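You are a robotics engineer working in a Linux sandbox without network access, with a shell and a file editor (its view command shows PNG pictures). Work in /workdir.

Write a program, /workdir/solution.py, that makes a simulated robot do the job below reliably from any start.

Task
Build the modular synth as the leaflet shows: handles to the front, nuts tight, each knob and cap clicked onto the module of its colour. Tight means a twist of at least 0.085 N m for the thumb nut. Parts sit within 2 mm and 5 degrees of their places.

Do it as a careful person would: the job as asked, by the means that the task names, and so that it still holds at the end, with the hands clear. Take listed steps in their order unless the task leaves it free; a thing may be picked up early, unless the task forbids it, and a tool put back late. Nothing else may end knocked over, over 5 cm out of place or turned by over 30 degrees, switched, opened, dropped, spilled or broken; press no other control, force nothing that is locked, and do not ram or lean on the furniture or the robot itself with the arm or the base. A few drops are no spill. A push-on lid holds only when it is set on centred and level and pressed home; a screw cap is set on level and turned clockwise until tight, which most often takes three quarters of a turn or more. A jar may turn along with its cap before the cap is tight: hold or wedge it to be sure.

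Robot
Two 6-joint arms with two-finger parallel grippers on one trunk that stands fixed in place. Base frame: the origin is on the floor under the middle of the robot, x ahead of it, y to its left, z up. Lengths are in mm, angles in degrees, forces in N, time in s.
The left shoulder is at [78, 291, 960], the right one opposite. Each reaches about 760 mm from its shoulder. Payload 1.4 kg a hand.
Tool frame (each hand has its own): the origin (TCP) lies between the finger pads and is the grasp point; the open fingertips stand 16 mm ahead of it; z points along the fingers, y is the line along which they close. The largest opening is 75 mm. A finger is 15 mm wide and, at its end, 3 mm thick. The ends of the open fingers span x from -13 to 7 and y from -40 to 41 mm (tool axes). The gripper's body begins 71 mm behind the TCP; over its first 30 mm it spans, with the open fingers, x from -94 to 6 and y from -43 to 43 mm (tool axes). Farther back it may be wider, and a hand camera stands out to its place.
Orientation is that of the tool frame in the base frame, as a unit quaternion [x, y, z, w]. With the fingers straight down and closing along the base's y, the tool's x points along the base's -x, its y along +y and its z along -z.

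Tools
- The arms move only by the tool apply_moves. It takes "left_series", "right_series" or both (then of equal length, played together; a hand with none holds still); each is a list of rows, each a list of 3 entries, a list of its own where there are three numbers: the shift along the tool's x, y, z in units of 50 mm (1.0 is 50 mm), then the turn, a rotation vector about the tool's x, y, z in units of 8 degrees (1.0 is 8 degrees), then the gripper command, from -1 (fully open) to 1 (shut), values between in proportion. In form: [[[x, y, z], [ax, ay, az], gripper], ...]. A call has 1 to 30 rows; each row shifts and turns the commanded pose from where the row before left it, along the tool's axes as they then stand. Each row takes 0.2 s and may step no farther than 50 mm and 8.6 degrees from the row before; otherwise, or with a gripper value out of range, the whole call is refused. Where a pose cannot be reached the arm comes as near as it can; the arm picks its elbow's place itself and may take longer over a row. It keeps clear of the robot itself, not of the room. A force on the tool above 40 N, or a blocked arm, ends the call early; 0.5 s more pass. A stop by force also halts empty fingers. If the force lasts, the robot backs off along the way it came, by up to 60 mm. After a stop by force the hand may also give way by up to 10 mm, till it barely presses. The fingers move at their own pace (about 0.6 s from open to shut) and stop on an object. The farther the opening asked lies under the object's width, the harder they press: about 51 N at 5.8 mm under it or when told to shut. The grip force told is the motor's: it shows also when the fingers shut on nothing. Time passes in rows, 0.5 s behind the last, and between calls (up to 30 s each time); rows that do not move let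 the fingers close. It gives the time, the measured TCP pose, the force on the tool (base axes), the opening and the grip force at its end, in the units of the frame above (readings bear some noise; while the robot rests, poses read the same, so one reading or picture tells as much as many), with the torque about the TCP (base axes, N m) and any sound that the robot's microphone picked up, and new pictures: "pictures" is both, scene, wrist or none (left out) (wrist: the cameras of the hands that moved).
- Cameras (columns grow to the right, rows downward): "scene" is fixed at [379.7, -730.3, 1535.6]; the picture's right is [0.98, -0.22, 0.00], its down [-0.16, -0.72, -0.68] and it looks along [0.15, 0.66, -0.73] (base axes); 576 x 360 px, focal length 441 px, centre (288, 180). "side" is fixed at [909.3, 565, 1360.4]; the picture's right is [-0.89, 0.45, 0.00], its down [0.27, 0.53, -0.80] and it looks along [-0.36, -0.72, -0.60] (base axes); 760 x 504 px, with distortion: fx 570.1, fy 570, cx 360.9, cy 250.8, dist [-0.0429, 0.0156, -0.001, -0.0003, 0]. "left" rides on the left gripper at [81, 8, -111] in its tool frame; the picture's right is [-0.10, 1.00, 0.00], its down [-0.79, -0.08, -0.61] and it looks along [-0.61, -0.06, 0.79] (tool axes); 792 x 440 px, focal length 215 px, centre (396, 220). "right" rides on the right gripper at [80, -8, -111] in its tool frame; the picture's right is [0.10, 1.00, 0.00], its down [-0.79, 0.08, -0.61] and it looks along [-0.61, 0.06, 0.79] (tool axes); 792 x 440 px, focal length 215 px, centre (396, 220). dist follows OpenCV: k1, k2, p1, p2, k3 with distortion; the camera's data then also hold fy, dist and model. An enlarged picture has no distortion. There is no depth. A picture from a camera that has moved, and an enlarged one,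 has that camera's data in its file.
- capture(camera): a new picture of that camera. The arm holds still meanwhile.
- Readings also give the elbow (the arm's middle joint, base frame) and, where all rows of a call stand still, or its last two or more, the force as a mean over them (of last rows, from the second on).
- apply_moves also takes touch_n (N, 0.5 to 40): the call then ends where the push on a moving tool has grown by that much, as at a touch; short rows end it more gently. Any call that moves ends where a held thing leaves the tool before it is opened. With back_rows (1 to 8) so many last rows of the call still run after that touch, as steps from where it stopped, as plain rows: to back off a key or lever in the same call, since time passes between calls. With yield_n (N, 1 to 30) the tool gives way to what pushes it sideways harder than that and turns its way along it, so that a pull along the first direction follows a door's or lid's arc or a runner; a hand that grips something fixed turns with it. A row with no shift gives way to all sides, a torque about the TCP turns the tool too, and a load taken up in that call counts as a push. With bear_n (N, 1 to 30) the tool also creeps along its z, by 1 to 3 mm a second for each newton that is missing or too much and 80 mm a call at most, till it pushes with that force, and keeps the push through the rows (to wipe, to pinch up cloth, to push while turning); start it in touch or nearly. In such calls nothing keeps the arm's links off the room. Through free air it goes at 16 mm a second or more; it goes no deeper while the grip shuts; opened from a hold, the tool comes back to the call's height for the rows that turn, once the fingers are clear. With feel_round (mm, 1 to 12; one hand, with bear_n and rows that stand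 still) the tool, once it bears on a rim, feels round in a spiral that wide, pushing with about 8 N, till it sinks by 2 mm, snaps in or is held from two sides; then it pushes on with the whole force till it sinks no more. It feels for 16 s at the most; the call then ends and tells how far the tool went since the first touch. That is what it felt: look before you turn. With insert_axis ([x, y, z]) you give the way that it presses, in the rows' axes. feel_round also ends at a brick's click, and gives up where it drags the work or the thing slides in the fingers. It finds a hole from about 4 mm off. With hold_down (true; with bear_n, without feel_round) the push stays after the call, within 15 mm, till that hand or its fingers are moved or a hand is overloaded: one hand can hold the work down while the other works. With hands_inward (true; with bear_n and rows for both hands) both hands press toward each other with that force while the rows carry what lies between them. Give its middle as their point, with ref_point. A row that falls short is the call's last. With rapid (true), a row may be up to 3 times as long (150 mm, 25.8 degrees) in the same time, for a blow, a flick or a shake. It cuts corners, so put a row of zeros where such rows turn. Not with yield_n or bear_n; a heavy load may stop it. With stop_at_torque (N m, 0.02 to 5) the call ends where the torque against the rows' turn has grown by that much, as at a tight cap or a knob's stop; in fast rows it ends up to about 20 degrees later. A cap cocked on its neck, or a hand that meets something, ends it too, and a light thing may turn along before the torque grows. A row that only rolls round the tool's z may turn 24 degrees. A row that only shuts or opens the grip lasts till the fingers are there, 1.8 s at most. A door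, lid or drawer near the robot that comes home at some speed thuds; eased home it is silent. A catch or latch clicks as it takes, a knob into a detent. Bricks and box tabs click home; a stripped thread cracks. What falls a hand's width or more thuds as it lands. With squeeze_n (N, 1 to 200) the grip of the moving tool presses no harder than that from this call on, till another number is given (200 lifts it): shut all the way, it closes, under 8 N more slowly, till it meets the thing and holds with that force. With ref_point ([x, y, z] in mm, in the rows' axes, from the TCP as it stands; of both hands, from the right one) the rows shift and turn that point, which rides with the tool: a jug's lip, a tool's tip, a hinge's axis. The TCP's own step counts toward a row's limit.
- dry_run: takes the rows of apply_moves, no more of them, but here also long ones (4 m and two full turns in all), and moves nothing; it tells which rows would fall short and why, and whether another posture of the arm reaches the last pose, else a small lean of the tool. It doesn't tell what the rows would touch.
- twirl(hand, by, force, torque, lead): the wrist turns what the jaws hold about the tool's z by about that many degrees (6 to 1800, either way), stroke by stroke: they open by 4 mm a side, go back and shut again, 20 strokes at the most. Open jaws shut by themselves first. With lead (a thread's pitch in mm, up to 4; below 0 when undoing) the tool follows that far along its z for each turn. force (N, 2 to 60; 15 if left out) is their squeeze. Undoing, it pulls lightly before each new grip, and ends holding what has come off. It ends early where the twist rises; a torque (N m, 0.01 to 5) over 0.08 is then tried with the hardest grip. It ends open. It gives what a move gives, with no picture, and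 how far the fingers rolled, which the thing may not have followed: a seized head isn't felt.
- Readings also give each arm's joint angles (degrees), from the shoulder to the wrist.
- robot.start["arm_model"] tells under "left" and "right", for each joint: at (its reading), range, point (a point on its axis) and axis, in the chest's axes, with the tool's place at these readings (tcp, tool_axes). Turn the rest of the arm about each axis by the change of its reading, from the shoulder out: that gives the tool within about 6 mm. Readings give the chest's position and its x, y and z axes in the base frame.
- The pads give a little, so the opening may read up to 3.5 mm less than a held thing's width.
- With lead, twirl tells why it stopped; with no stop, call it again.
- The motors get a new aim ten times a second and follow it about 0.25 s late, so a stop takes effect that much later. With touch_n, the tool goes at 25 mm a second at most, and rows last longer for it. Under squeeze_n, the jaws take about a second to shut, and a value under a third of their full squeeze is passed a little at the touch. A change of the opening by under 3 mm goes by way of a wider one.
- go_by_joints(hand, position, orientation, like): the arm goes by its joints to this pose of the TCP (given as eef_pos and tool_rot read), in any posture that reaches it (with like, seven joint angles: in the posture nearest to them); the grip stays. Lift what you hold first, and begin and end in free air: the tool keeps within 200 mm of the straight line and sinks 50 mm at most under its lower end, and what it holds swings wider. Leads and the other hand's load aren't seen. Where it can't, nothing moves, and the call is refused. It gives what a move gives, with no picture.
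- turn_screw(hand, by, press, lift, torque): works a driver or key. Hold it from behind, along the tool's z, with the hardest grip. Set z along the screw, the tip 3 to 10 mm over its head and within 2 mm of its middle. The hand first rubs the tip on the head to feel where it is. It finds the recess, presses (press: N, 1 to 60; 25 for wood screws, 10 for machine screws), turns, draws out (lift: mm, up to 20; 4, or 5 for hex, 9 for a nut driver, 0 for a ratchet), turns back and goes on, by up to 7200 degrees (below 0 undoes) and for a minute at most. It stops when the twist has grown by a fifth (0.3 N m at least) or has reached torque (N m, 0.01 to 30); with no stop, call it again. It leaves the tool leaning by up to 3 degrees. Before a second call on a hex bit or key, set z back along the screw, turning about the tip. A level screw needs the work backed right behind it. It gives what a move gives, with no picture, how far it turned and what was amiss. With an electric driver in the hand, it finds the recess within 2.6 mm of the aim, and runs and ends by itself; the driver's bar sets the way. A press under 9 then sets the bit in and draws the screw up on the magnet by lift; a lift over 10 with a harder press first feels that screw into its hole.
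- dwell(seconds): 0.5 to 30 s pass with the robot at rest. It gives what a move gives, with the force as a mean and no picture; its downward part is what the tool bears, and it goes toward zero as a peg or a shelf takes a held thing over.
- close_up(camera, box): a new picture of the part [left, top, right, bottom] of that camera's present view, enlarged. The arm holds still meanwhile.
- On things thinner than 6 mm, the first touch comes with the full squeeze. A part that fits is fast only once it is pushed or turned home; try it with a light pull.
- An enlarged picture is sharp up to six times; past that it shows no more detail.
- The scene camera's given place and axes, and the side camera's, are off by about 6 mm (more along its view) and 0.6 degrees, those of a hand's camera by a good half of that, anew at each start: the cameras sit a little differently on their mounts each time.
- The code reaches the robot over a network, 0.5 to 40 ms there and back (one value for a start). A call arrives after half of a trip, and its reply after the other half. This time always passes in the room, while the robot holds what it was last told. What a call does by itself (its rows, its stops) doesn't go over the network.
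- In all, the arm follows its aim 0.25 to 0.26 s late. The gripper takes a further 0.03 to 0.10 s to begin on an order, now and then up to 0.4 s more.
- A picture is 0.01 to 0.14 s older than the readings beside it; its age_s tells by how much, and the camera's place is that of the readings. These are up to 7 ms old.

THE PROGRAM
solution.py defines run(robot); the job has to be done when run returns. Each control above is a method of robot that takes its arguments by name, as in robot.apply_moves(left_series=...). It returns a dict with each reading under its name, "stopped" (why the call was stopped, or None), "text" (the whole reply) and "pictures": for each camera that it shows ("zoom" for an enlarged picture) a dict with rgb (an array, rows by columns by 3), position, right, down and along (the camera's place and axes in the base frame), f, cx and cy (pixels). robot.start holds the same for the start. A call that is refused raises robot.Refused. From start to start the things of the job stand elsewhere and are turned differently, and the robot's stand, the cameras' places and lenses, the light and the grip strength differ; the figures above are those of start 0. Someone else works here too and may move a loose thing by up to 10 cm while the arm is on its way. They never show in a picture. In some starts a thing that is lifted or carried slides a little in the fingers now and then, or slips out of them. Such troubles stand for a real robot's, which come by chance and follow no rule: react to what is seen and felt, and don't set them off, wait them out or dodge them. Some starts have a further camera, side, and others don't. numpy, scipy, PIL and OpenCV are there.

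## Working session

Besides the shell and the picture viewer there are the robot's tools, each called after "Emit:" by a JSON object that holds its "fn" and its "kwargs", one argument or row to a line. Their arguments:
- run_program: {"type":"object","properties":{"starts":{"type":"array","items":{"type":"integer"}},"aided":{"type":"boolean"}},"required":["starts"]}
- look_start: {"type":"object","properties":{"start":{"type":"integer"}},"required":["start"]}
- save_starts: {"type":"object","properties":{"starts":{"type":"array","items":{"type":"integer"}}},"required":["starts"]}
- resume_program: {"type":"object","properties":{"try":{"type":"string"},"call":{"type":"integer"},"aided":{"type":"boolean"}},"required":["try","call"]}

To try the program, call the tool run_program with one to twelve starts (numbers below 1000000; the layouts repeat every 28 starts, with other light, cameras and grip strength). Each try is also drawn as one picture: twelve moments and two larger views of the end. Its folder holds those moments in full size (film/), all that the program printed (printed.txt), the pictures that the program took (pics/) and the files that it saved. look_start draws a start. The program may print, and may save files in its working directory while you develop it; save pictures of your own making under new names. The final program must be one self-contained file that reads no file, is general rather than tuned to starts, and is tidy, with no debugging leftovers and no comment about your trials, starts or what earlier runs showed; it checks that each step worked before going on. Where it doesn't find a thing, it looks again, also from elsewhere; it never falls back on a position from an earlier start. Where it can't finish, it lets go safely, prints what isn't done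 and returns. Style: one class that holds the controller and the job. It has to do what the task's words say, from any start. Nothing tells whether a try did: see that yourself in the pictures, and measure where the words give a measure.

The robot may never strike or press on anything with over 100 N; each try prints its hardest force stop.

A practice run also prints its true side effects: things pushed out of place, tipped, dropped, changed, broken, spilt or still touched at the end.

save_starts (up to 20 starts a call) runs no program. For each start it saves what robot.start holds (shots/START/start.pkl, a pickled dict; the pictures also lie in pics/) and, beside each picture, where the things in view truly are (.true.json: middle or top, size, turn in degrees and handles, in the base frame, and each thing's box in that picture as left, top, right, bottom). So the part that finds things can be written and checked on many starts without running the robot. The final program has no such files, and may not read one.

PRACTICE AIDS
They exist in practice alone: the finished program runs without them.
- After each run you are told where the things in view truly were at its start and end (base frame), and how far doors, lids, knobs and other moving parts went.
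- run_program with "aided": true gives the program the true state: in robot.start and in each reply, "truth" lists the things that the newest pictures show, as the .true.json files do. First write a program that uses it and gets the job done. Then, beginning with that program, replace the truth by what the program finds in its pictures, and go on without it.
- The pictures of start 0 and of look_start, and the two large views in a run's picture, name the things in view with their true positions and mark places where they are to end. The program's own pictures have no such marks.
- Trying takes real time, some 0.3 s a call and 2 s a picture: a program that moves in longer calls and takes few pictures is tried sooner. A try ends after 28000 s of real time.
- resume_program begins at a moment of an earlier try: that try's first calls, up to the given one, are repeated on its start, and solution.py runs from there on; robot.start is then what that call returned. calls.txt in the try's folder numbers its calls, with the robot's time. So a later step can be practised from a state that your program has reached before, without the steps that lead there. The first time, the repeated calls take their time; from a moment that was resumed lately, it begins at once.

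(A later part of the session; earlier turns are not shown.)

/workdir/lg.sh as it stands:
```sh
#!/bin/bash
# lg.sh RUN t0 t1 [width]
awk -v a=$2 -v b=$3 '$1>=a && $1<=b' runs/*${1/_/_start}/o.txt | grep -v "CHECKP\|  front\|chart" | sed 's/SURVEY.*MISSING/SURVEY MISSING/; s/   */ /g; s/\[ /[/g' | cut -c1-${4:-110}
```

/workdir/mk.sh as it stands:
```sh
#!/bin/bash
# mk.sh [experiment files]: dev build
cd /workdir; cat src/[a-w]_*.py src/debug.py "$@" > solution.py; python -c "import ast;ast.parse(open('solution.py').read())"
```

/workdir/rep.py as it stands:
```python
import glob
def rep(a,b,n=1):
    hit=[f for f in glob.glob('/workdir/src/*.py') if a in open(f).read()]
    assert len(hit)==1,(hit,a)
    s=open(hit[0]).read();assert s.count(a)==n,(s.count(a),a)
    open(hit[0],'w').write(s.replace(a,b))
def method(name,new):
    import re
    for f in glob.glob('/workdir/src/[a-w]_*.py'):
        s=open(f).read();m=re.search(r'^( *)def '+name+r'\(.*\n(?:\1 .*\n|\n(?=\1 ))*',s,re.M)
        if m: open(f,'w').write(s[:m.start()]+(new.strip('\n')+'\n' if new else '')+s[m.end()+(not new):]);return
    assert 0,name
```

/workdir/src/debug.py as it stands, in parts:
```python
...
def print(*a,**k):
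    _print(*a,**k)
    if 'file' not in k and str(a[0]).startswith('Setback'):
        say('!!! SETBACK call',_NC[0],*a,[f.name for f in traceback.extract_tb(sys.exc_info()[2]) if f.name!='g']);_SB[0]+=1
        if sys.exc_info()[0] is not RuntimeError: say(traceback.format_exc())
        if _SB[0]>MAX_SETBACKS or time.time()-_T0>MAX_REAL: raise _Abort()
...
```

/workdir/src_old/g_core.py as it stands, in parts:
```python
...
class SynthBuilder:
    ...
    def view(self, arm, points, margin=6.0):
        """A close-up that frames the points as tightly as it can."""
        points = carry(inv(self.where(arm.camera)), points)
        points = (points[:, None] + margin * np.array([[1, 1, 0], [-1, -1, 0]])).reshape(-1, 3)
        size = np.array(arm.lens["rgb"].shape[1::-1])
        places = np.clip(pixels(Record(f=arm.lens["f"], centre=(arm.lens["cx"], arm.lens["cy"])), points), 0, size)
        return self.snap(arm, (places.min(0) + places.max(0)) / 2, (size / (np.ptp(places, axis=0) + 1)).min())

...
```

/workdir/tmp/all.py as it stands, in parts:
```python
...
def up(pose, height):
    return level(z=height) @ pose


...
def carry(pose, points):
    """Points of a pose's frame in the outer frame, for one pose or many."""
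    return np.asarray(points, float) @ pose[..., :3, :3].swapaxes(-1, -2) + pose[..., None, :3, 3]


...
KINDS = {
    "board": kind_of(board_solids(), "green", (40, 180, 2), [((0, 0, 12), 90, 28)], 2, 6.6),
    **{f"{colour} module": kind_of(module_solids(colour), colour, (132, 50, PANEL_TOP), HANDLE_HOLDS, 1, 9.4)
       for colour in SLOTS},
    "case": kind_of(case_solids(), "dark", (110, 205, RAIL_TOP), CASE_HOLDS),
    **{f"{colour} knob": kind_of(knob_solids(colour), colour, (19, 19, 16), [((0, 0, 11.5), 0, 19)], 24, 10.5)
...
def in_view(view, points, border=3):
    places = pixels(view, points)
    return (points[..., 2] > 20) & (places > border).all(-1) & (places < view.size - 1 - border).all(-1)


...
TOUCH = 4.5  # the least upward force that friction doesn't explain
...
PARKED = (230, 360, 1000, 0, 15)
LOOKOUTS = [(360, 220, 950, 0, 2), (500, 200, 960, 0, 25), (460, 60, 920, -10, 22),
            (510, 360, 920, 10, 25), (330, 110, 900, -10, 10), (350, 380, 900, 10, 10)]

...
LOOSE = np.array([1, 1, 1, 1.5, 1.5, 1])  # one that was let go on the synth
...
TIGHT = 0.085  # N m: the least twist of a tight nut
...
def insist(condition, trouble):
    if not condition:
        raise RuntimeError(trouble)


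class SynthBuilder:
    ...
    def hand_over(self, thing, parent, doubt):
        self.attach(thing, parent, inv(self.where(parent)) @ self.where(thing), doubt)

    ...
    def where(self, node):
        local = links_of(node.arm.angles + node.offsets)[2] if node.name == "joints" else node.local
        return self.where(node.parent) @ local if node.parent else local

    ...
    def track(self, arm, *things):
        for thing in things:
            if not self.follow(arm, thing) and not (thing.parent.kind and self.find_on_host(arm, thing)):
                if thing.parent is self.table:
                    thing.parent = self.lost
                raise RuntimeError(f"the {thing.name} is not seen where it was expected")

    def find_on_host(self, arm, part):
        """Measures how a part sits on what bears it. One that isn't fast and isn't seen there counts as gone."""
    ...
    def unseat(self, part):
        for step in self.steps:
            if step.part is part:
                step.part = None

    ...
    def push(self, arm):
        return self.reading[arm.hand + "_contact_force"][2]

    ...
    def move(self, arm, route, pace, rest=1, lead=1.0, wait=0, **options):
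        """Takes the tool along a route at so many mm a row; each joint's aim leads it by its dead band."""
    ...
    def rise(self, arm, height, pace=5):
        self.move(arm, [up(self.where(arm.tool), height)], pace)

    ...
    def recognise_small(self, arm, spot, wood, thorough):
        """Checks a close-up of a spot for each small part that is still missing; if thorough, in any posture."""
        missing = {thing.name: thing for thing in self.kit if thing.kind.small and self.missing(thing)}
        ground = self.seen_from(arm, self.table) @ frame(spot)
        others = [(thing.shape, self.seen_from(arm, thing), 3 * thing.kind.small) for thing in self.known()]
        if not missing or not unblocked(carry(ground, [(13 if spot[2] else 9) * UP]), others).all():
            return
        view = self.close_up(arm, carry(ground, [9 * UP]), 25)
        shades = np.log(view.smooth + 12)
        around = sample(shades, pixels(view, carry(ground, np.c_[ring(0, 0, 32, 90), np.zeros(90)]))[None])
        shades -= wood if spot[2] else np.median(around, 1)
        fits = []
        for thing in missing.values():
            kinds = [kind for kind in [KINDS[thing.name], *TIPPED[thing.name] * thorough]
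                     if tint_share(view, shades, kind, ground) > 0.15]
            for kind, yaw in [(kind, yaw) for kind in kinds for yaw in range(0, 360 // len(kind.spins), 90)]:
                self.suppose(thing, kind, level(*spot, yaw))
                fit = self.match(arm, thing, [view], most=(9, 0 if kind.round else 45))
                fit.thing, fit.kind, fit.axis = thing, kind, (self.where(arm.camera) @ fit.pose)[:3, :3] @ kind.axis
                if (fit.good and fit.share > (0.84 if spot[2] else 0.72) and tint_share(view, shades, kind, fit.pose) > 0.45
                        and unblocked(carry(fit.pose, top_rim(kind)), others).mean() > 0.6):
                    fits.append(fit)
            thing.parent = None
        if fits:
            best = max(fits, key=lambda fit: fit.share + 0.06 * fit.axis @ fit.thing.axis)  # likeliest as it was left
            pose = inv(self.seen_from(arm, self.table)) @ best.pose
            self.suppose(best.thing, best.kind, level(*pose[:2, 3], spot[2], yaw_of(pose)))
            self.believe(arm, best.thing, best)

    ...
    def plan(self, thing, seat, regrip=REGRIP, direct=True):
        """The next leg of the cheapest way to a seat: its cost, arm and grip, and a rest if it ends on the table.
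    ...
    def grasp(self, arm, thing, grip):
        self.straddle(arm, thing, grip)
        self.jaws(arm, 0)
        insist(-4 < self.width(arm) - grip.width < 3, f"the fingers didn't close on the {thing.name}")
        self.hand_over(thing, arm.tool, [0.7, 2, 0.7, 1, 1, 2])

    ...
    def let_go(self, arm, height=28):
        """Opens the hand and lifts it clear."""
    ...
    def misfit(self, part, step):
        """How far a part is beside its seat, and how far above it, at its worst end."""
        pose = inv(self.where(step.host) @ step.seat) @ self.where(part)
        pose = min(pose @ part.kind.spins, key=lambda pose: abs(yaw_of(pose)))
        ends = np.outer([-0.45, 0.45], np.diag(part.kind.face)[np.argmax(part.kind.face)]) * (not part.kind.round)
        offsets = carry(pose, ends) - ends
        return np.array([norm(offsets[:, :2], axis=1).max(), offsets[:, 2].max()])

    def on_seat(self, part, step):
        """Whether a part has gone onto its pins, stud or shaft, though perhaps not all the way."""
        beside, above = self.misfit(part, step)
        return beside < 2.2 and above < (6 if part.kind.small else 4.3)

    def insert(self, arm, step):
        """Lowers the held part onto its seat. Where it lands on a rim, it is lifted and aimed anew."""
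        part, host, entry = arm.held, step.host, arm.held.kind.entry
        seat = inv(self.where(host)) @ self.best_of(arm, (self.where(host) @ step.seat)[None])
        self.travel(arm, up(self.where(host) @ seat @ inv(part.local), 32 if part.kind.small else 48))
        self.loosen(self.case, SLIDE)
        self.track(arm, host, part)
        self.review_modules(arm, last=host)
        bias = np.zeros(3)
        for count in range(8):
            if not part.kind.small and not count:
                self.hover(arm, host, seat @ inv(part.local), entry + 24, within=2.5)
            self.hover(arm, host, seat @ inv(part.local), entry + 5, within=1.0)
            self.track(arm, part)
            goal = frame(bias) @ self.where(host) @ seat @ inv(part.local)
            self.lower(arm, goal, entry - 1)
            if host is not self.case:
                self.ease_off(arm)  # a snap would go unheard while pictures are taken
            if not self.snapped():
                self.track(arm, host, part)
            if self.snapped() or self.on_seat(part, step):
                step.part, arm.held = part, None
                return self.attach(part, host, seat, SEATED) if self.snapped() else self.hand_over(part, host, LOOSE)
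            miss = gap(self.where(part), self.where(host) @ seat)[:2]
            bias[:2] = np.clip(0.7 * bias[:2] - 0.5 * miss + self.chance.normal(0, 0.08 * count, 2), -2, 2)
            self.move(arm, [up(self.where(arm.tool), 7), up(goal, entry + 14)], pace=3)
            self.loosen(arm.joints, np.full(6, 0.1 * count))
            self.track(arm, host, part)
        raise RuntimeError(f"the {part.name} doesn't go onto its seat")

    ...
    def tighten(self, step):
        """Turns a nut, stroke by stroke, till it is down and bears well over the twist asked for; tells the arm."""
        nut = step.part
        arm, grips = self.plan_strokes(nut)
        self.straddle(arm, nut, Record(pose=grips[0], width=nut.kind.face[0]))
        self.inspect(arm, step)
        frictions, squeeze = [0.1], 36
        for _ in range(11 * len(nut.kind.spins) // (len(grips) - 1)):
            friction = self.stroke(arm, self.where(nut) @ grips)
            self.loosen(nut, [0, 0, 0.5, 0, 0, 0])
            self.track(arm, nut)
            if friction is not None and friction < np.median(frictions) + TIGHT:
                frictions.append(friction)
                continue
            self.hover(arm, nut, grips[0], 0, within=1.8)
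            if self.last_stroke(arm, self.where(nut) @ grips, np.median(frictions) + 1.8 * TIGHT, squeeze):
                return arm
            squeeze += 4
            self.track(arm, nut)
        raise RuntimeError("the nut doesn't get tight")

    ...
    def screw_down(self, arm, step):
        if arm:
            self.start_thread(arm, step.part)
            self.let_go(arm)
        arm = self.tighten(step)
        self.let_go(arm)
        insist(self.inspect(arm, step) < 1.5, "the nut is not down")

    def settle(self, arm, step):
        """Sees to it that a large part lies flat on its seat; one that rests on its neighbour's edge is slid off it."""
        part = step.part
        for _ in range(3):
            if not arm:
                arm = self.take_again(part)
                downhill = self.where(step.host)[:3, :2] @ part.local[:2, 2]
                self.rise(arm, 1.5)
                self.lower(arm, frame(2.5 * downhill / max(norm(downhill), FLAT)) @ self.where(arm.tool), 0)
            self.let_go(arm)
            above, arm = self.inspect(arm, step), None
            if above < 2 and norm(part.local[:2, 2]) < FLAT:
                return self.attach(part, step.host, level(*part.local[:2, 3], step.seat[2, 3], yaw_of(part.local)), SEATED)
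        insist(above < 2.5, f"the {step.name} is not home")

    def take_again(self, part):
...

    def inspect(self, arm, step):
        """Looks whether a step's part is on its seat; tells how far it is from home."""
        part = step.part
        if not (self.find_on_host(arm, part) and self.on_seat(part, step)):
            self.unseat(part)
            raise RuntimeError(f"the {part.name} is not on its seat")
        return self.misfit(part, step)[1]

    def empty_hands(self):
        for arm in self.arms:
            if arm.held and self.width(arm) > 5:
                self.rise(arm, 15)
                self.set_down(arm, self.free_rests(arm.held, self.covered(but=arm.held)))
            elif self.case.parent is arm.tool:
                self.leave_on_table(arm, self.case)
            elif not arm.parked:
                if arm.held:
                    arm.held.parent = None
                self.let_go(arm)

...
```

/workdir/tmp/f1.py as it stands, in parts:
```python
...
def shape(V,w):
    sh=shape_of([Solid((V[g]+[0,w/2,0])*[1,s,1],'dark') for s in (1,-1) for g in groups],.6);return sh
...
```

View /workdir/tmp/a.png

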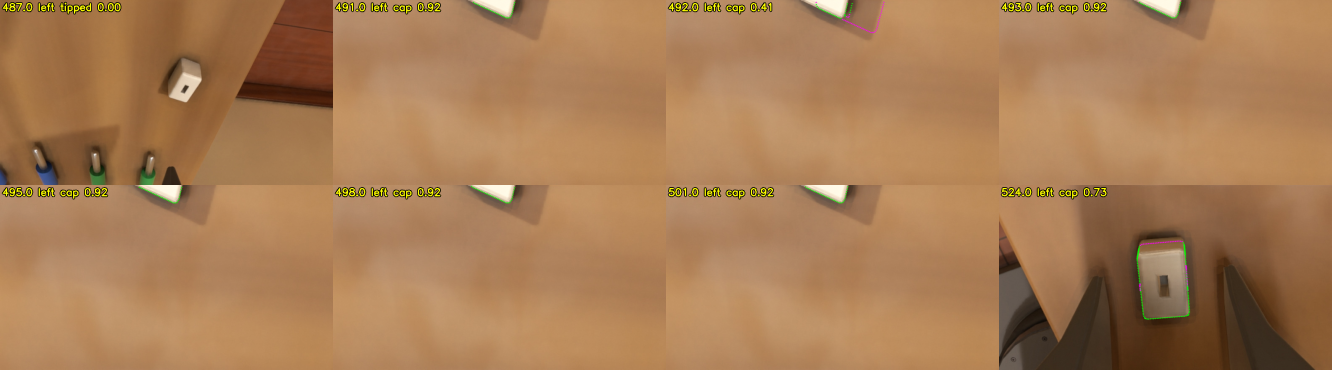

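```bash
cd /workdir && cat > tmp/e63.py <<'EOF'
import sys; sys.path.insert(0,'/workdir')
from rep import *
rep("""LOOKOUTS = [(360, 220, 950, 0, 2), (500, 200, 960, 0, 25), (460, 60, 920, -10, 22),
            (510, 360, 920, 10, 25), (330, 110, 900, -10, 10), (350, 380, 900, 10, 10)]""",
"""LOOKOUTS = [(360, 220, 950, 0, 2), (500, 200, 960, 0, 25), (460, 60, 920, -10, 22), (510, 360, 920, 10, 25),
            (330, 110, 900, -10, 10), (350, 380, 900, 10, 10), (300, 120, 920, -10, -2), (300, 380, 920, 10, -2)]""")
rep("""        shades = np.log(view.smooth + 12)
""","""        if thorough and not in_view(view, carry(ground, KINDS["cap"].shape.corners)).all():
            return
        shades = np.log(view.smooth + 12)
""")
method('on_seat','''
    def on_seat(self, part, step):
        """Whether a part has gone onto its pins, stud or shaft, though perhaps not all the way.

        A small part that stands near its seat by itself can only be on it.
        """
        limits = (2.2, 4.3) if not part.kind.small else (2.2, 6) if part.parent.name == "tool" else (4.5, 7.5)
        return (self.misfit(part, step) < limits).all()
''')
method('inspect','''
    def inspect(self, arm, step):
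        """Looks whether a step's part is on its seat, twice as the arm may still creep; tells how far it is from home."""
        part = step.part
        for _ in range(2):
            if part.parent and self.find_on_host(arm, part) and self.on_seat(part, step):
                return self.misfit(part, step)[1]
        self.unseat(part)
        raise RuntimeError(f"the {part.name} is not on its seat")
''')
method('pick','''
    def lift(self, arm, height):
        """Lifts the held thing; one that turns out to be fast on the synth is left there."""
        thing, start = arm.held, self.where(arm.tool)
        self.rise(arm, height)
        if self.push(arm) < -2 * TOUCH:
            self.move(arm, [start], pace=3)
            self.hand_over(thing, self.case, LOOSE)
            self.let_go(arm)
            self.find_on_host(arm, thing)
            raise RuntimeError(f"the {thing.name} is fast")

    def pick(self, plan):
        self.grasp(plan.arm, plan.thing, plan.grip)
        plan.arm.held = plan.thing
        self.lift(plan.arm, 14)
        self.track(plan.arm, plan.thing)
''')
rep("""            self.move(arm, [up(self.where(arm.tool), 7), up(goal, entry + 14)], pace=3)
""","""            self.lift(arm, 8)
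            self.move(arm, [up(goal, entry + 14)], pace=3)
""")
rep("""                self.rise(arm, 15)
""","""                self.lift(arm, 15)
""")
rep("np.median(frictions) + 1.8 * TIGHT","np.median(frictions) + 2 * TIGHT")
EOF
python tmp/e63.py; for r in 031_62 031_63 031_64 031_66 031_67 031_69; do python ov.py $r | grep -v "survey\|NOTE" | sed -E 's/(:\[[0-9. ]+\])( -?[0-9]+){6,}/\1 .../; s/\[[-0-9.]+:[^]]*\]//g; s/<[^>]*>//g' | grep -vE "^[0-9]+ [a-z]+ knob: +x* ?SNAP v[-0-9.e]+$" | tr '\n' ';' | sed 's/  */ /g' | cut -c1-1100; echo; done
```

```text
##### 031_62x54;64 CASE: 26.7 [638.8 47.9 -7.3] -> [446 40 -7.3] ('left', '[-34 109 53] h-0 l28 v0.0e85 v1.1e108 x;148 board: v-1.9e78[0.5 -0.3][0.4 0.1];186 red: v-1.2e129[1.3 0.5][1.2 0.4];231 blue: v-1.2e59[0.7 0.2][0.5 0.8];273 yellow: v-0.7e84[0.3 0.1][0.3 0.4];328 white: v-1.7e86[0.9 0.2][0.5 -0 ];374 nut: v1.9e68[0.8 3.5] Sl11l12:[0.4 3.9] ... LT0.21/7[0.4 0.3];566 nut: v2.6e56[0.3 3.8] Sr9l24:[0.3 4.2] ...T0.5 LT0.22/6[0.4 0 ];775 nut: v2.3e68[0.5 3.8] Sl10l20:[0.4 4.6] ...T0.6 LT0.22/2[0.2 -0.2];984 nut: v3.4e62[0.2 3.9] Sl9l24:[0 4.3] ...T0.5 LT0.23/1[0.1 0.1];1500 cap: v0.6e61[0.4 1.9] SNAP p10;1539 cap: v0.9e62[0.5 2.1] p10 SNAP p14;1603 red knob: POP p? p10 SNAP p14;1622 cap: POP p? p10 p14 p19 SNAP p25 Sl7l12:;1909 END calls 1739 real 2739;

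##### 031_63x62;68 CASE: 26.2 [533.4 96.7 -7.1] -> [390 60 -7.1] ('left', '[-32 109 53] h-0 l12 v0.2e130 v-0.3e73 v-1.0e97 x;200 board: v-1.1e96[0.3 -0.3][0.2 -0 ];236 red: v-0.2e117[0.5 0.8][0.6 0.7];273 blue: v-0.9e58[0.6 0.7][0.7 1 ];313 yellow: v-0.3e100[0.4 0.3][0.3 0.5];353 white: v-1.2e95[1.3 0 ][0.9 -0.2];395 nut: v2.8e90[0.4 3.8] Sl11l12:[0 4] ...T1.0 LT0.22/1[0.1 0.2];568 nut: v2.7e64[0.4 3.6] Sr10l16:[0.2 4 ] ...T1.0 LT0.22/1[0.2 -0.1];769 nut: v3.0e83[0.4 3.8] Sl11l12:[0.8 3.9] ...T1.0 LT0.22/5[0.8 0.3];953 nut: v2.5e59[0.2 3.7] Sl11l12:[0.1 3.8] ...T0.5 LT0.22/4[0.5 -0.5];1385 cap: v1.2e72[0.6 1.6] SNAP p10;1433 cap: v-1.5e87 SNAP v0.1e85;1518 red knob: POP p? SNAP p10;1535 cap: POP p? p10 p14 SNAP p19 Sl7l8:;1803 END calls 1650 real 2555;

##### 031_64x66;64 CASE: 31.1 [584.4 -125.3 2.5] -> [390 -60 2.5] ('right', '[-32 -109 53] h-0 v-0.9e89 v-0.7e112 v-0.7e124 v-0.7e102 x;226 board: v-1.8e93[1 -0.1][0.9 0.1];265 red: v-1.1e92[0.8 0.5][0.8 1.1];314 blue: v-1.8e114[1.2 0 ][0.4 -0.8];367 yellow: v-0.2e68[0.6 0 ][0.4 -0.3];416 white: v-1.3e116[0.7 -0.1][0.6 -0.3];460 nut: v4.4e64[0.4 4.3] Sl11l20:[0.4 4.2] ...T0.4 LT0.21/2[0.7 0.4];650 nut: v5.9e88[2.4 6.8] v3.4e89[0.3 4.2] Sr11l12:[0.6 4.4] ...T1.1 LT0.21/4[0.6 0.4];850 nut: v5.8e59[2.1 6.8] v3.3e60[0.3 4.1] Sr11l12:[0.7 4.7] ...T1.3 LT0.22/8[0.7 0.9];1057 nut: v5.1e61[2.7 6.6] v1.7e62[0.2 3.7] Sr11l12:[0.4 4.5] ...T1.1 LT0.20/6[0.3 0.3];1521 cap: v-0.0e95[0.8 1.2] p10 SNAP p14;1563 cap: v7.8e120[1.1 8.4] v0.6e120[0.4 1.8] p10 SNAP p14;1626 red knob: POP p? p10 SNAP p14;1646 cap: POP p? p10 SNAP p14 Sl10l16:;1908 END calls 1857 real 2735;

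##### 031_66x379;178 CASE: 22.9 [574.7 48.8 -10.4] -> [398 60 -10.4] ('left', '[-32 109 53] h-0 l v-1.6e121 v-1.2e98 x;278 board: v-0.3e60[0.6 0.1][0.9 0.1];315 red: v-0.2e115[0.4 0.8][0.6 1.3];353 blue: v-0.1e57[0.5 0.8][0.7 0.9];392 yellow: v-0.5e98[0.4 2 ][0.6 1 ];438 white: v1.0e87[1 2][0.5 0.8];477 nut: v3.6e83[0.5 4.1] Sl11l12:[0.3 4.2] ...T0.7 LT0.23/7[0.5 -0.8];657 nut: v2.9e63[0.7 3.9] Sr10l20:[0.2 4.5] ...T0.7 LT0.22/1[0.1 0 ];853 nut: v3.1e75[0.2 3.8] Sl11l12:[0.1 4 ] ...T0.8 LT0.22/10[0.1 0.2];1048 nut: v3.1e63[0.1 3.9] Sl11l12:[0.3 4.2] ...T1.0 LT0.22/4[0.2 0.3];1466 cap: v1.0e66[0.1 1.5] SNAP p10;1513 cap: v0.2e82[0.6 1.5] p10 SNAP p14;1570 red knob: POP p? SNAP p10;1588 cap: POP p? p10 p14 SNAP p19 Sl11l12:;1878 END calls 1786 real 2673;

##### 031_67x84;73 CASE: 14.4 [461.2 22 -96.4] -> [390 40 -96.4] ('left', '[-63 -49 53] h90 l12 v-3.6e102 x;130 board: v-0.8e84[0.8 1 ][0.8 2 ] v-1.6e80[0.6 2.1] v-3.5e81[0.6 2.1];207 red:xxx; !!! 214 c342 the red module is not seen where it was expected [ mount fetch pick grasp straddle track]x;224 red: v-0.7e62[0.6 0.5];261 blue: v4.9e60 v-1.4e80[0.9 0.2][0.8 0.3];343 yellow: v1.4e99[1.3 4.3][2 2.2] v-1.3e96x[2.4 1.3]; !!! 405 c531 the yellow module is not on its seat [ mount settle inspect];414 yellow:[2.4 1.3] x v1.2e97[0.6 2.2][0.3 1.1];447 white: x v-1.0e66[1.3 0 ][1.6 0.4];497 nut: v3.7e66[1 4.5] Sr10l16:[0.5 4.5] ...T1.0 LT0.21/1[0.5 0.9];682 nut: v5.8e89[2.6 6.9] v3.9e89[0.7 4.3] Sr11l-7:[0.9 3.7] ...T1.1 LT0.21/5[0.9 -0.3];891 nut: v4.2e65[0.8 4.4] Sr11l12:[0.6 4.4] ... LT0.21/11[0.4 -0.1];1074 nut: v4.1e75[0.8 4.4] Sl11l12:[0.7 4.4] ...T1.4 LT0.21/2[0.9 0.5];1508 cap: SNAP v-1.0e90;1548 cap: SNAP v-0.4e106;1597 red knob: POP p? p10 p14 SNAP p19;1621 cap: POP p? p10 p14 SNAP p19 Sr11l16:;1890 END calls 1806 real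 2696;

##### 031_69x46;60 CASE: 21.4 [557.7 38 11.5] -> [422 20 11.5] ('left', '[-32 109 53] h-0 l12') v0.6e114 v1.2e120 x;158 board: v-0.6e76[0.8 -0.1][0.8 0 ];193 red: v-0.1e103[0.6 0.6][0.7 1.2];230 blue: v-0.7e74[0.3 0.5][0.3 0.9];274 yellow:xxx; !!! 287 c362 the yellow module is not seen where it was expected [ mount fetch pick grasp straddle track]x;297 yellow: v-0.5e74[0.7 0.4][1.5 2.4] v-3.7e82x[1.2 -0.2];366 white: v-1.9e106[0.4 -0.1][0.2 -0.4];410 nut: v3.3e80[0.3 4.2] Sl11l12:[0.7 4.1] ...T0.7 LT0.22/5[0.7 0.1];597 nut: v2.3e61[0.1 3.9] Sr9l28:[0.3 4.2] ...T0.7 LT0.24/1[0.4 0.2];842 nut: v2.3e63[0.3 3.6] Sl11l12:[0 4] ... LT0.22/7[0.3 -0.1];1034 nut: v2.7e64[0.4 3.8] Sl8l24:[0.8 4.2] ...T0.4 LT0.23/1[0.9 0.1];1519 cap: v1.3e57[0.2 1.9] p10 SNAP p14;1566 cap: x v-0.5e54[0.9 1 ] p10 SNAP p14;1629 red knob: POP p? p10 SNAP p14;1647 cap: POP p? p10 p14 SNAP p19 Sl11l12:;1949 END calls 1795 real 2925;
```

```bash
cd /workdir && ./lg.sh 031_66 0 179 | grep -v "BAD\|module\|case\|board\|tool" | awk '{print $1,$2,$3,$4,$5,$6,$7,$8,$9}' | tr '\n' ';' | cut -c1-2300; echo; grep SURVEY runs/031_start66/o.txt | head -1 | cut -c1-700; ./lg.sh 031_67 150 207 | grep -v "PLAN" | cut -c1-90 | tail -32
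```

```text
23 #6 wide right     ;23 #12 r red knob sh 0.96 n 99;23 #16 r red knob sh 0.96 n 102;23 #19 r nut sh 0.85 n 93 sur;23 #23 r blue knob sh 0.97 n 116;23 #27 r cap sh 0.87 n 102 sur;23 #28 r cap sh 0.87 n 101 sur;23 #30 r yellow knob sh 0.94 n 103;41 #51 wide right     ;58 #69 wide left     ;58 #73 l nut sh 0.90 n 84 sur;58 #76 l nut sh 0.90 n 83 sur;58 #80 l blue knob sh 0.93 n 111;58 #84 l yellow knob sh 0.92 n 102;70 #106 wide left     ;70 #114 l cap sh 0.96 n 146 sur;70 #115 l cap sh 0.96 n 146 sur;78 #121 wide left     ;84 #131 wide left     ;99 #145 wide right     ;99 #173 r nut sh 0.98 n 162 sur;99 #176 r nut~2 sh 0.73 n 97 sur;117 #209 wide right     ;117 #221 r nut~2 sh 0.69 n 43 sur;128 #237 wide right     ;128 #284 r nut sh 0.95 n 72 sur;150 #334 wide right     ;150 #356 r nut~1 sh 0.69 n 34 sur;150 #392 r nut~1 sh 0.78 n 57 sur;150 #395 r nut~2 sh 0.79 n 81 sur;150 #409 r nut sh 0.98 n 173 sur;150 #412 r nut~2 sh 0.76 n 107 sur;178 #433 wide left     ;178 #451 l nut sh 0.96 n 105 sur;178 SURVEY MISSING [] z 739.8   ;178 === CASE      ;178 PLAN CASE 22.9 [574.7 48.8 739.6 0. 0.1;

178 SURVEY [('case', 575, 49, -10), ('board', 392, 21, 22), ('red module', 540, 326, -16), ('blue module', 554, -218, -13), ('yellow module', 606, 230, 12), ('white module', 559, -126, 1), ('nut', 446, 251, 0), ('nut', 418, 342, 0), ('nut', 413, 141, 0), ('nut', 350, -135, 0), ('red knob', 439, -221, 0), ('red knob', 454, -154, 0), ('blue knob', 375, 303, 0), ('blue knob', 388, -116, 0), ('yellow knob', 401, 216, 0), ('yellow knob', 430, -99, 0), ('cap', 503, 219, -8), ('cap', 330, -182, -33)] MISSING [] z 739.8
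151 #143 l case sh 0.88 n 1539 sur 2.1 d [-1. -1. 0.1 0.2 0.1 -0.2]
153 #144 l case sh 0.80 n 1286 sur 1.0 d [-0.8 0.3 0.3 0.1 0. 0. ]
155 #145 l case sh 0.98 n 1623 sur 2.0 d [0.1 -1.2 0.6 -0.1 -0.1 -0.1]
155 #146 l board sh 0.84 n 1377 sur 0.6 d [-0.2 0.1 0.2 -0. 0. 0.1]
160 lowered -0.8 [0.1 -0.4] l [395. 42. 770.] h-2 l12 F [-2.2, 1.8, 5.0] Tz -0.06 w 27.1 e
160 #147 l case sh 0.95 n 1451 sur 1.0 d [-0.4 -0. -0.7 0.1 0.1 -0. ]
160 #148 l board sh 0.84 n 1377 sur 0.8 d [0.1 0. 0.1 -0. -0.6 0.1]
160 misfit [0.8 1. ]
165 #149 l case sh 0.94 n 1672 sur 1.7 d [0.6 -0.3 1.4 -0. -0.1 -0.1]
165 #150 l board sh 0.83 n 1605 sur 0.5 d [0. 0. -0.1 0. -0.8 0. ]
165 misfit [0.8 2. ]
165 misfit [0.8 2. ]
168 #151 l board sh 0.83 n 1583 sur 2.3 d [0. 0.8 -0.7 0.1 -0.6 0. ]
171 #152 l board sh 0.84 n 1618 sur 2.1 d [-0.3 -0.4 -0.1 0.1 0.5 -0. ]
173 #153 l board sh 0.84 n 1626 sur 2.8 d [0. -0.5 -0.1 0. 0.6 -0.1]
175 #154 l board sh 0.84 n 1616 sur 1.4 d [0.2 0.4 0.1 0. 0.2 0.1]
176 #155 l board sh 0.83 n 1619 sur 0.8 d [0.1 -0.1 0.2 0. 0.1 0.1]
181 lowered -1.6 [1.3 -0.3] l [394. 42. 771.] h-3 l9 F [6.4, -2.2, 9.7] Tz -0.08 w 27.2 el
186 #156 l case sh 0.93 n 1598 sur 2.0 d [0.5 -0.6 1.4 -0. -0.3 -0.1]
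186 #157 l board sh 0.82 n 1606 sur 3.4 d [-0.5 0.4 0.4 -0. -0.4 -0. ]
186 misfit [0.6 2.1]
186 misfit [0.6 2.1]
188 #158 l board sh 0.80 n 1538 sur 1.5 d [-0.2 0.3 0.2 0.1 -0.3 -0. ]
191 #159 l board sh 0.85 n 1653 sur 2.2 d [-0.5 0.2 -1.3 0.2 0.3 0.1]
193 #160 l board sh 0.85 n 1632 sur 3.1 d [0.3 0.1 -0.1 -0. 0.7 0. ]
195 #161 l board sh 0.84 n 1622 sur 1.7 d [0.2 0.1 0.3 0. 0.3 -0.1]
202 lowered -3.5 [1.5 -0.4] l [395. 42. 771.] h-2 l10 F [3.4, -1.3, 12.9] Tz -0.04 w 26.9 
207 #162 l case sh 0.93 n 1602 sur 1.8 d [0.1 -1.4 1.2 -0. -0.3 -0.1]
207 #163 l board sh 0.82 n 1597 sur 3.1 d [-0.6 -0.1 0.3 -0. -0.2 0.2]
207 misfit [0.6 2.1]
207 misfit [0.6 2.1]
207 === MOUNT red module [0. 76.3]
```

```bash
cd /workdir && python lv.py 031_66 4 0.42 19r 73r 76r 173r 284r 409r 451r 69
```

```text
(no output)
```

View /workdir/tmp/a.png

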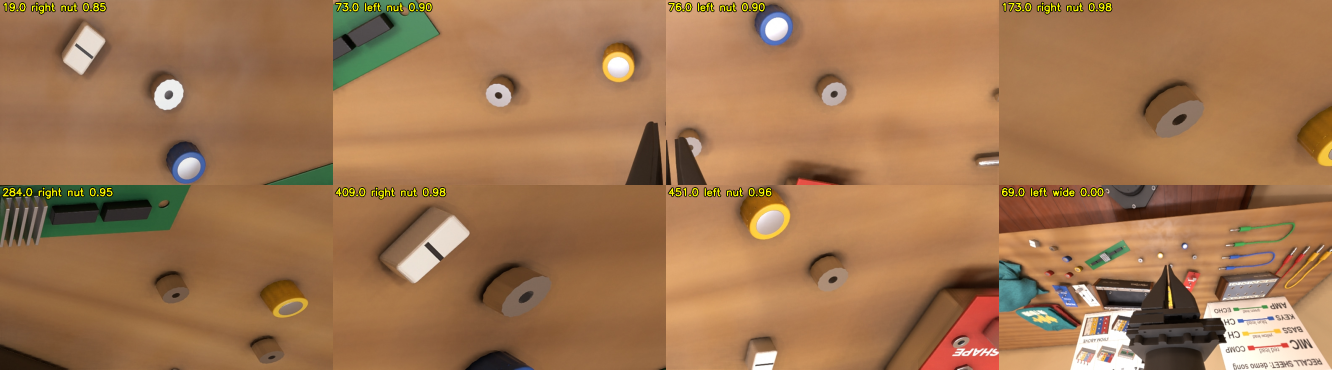

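```bash
cd /workdir && cat > tmp/e64.py <<'EOF'
import sys; sys.path.insert(0,'/workdir')
from rep import *
rep("""        insist(above < 2.5, f"the {step.name} is not home")
""","""        if above > 2.8:
            self.unseat(part)
            raise RuntimeError(f"the {step.name} is not home")
""")
rep("self.inspect(arm, step) < 1.5","self.inspect(arm, step) < 2")
EOF
python tmp/e64.py; ./mk.sh; python -c "
import cv2;im=cv2.imread('runs/029_start61/film.png');print(im.shape);h=im.shape[0];cv2.imwrite('tmp/a.png',im[int(h*.6):])"
```

```text
(1000, 1280, 3)
```

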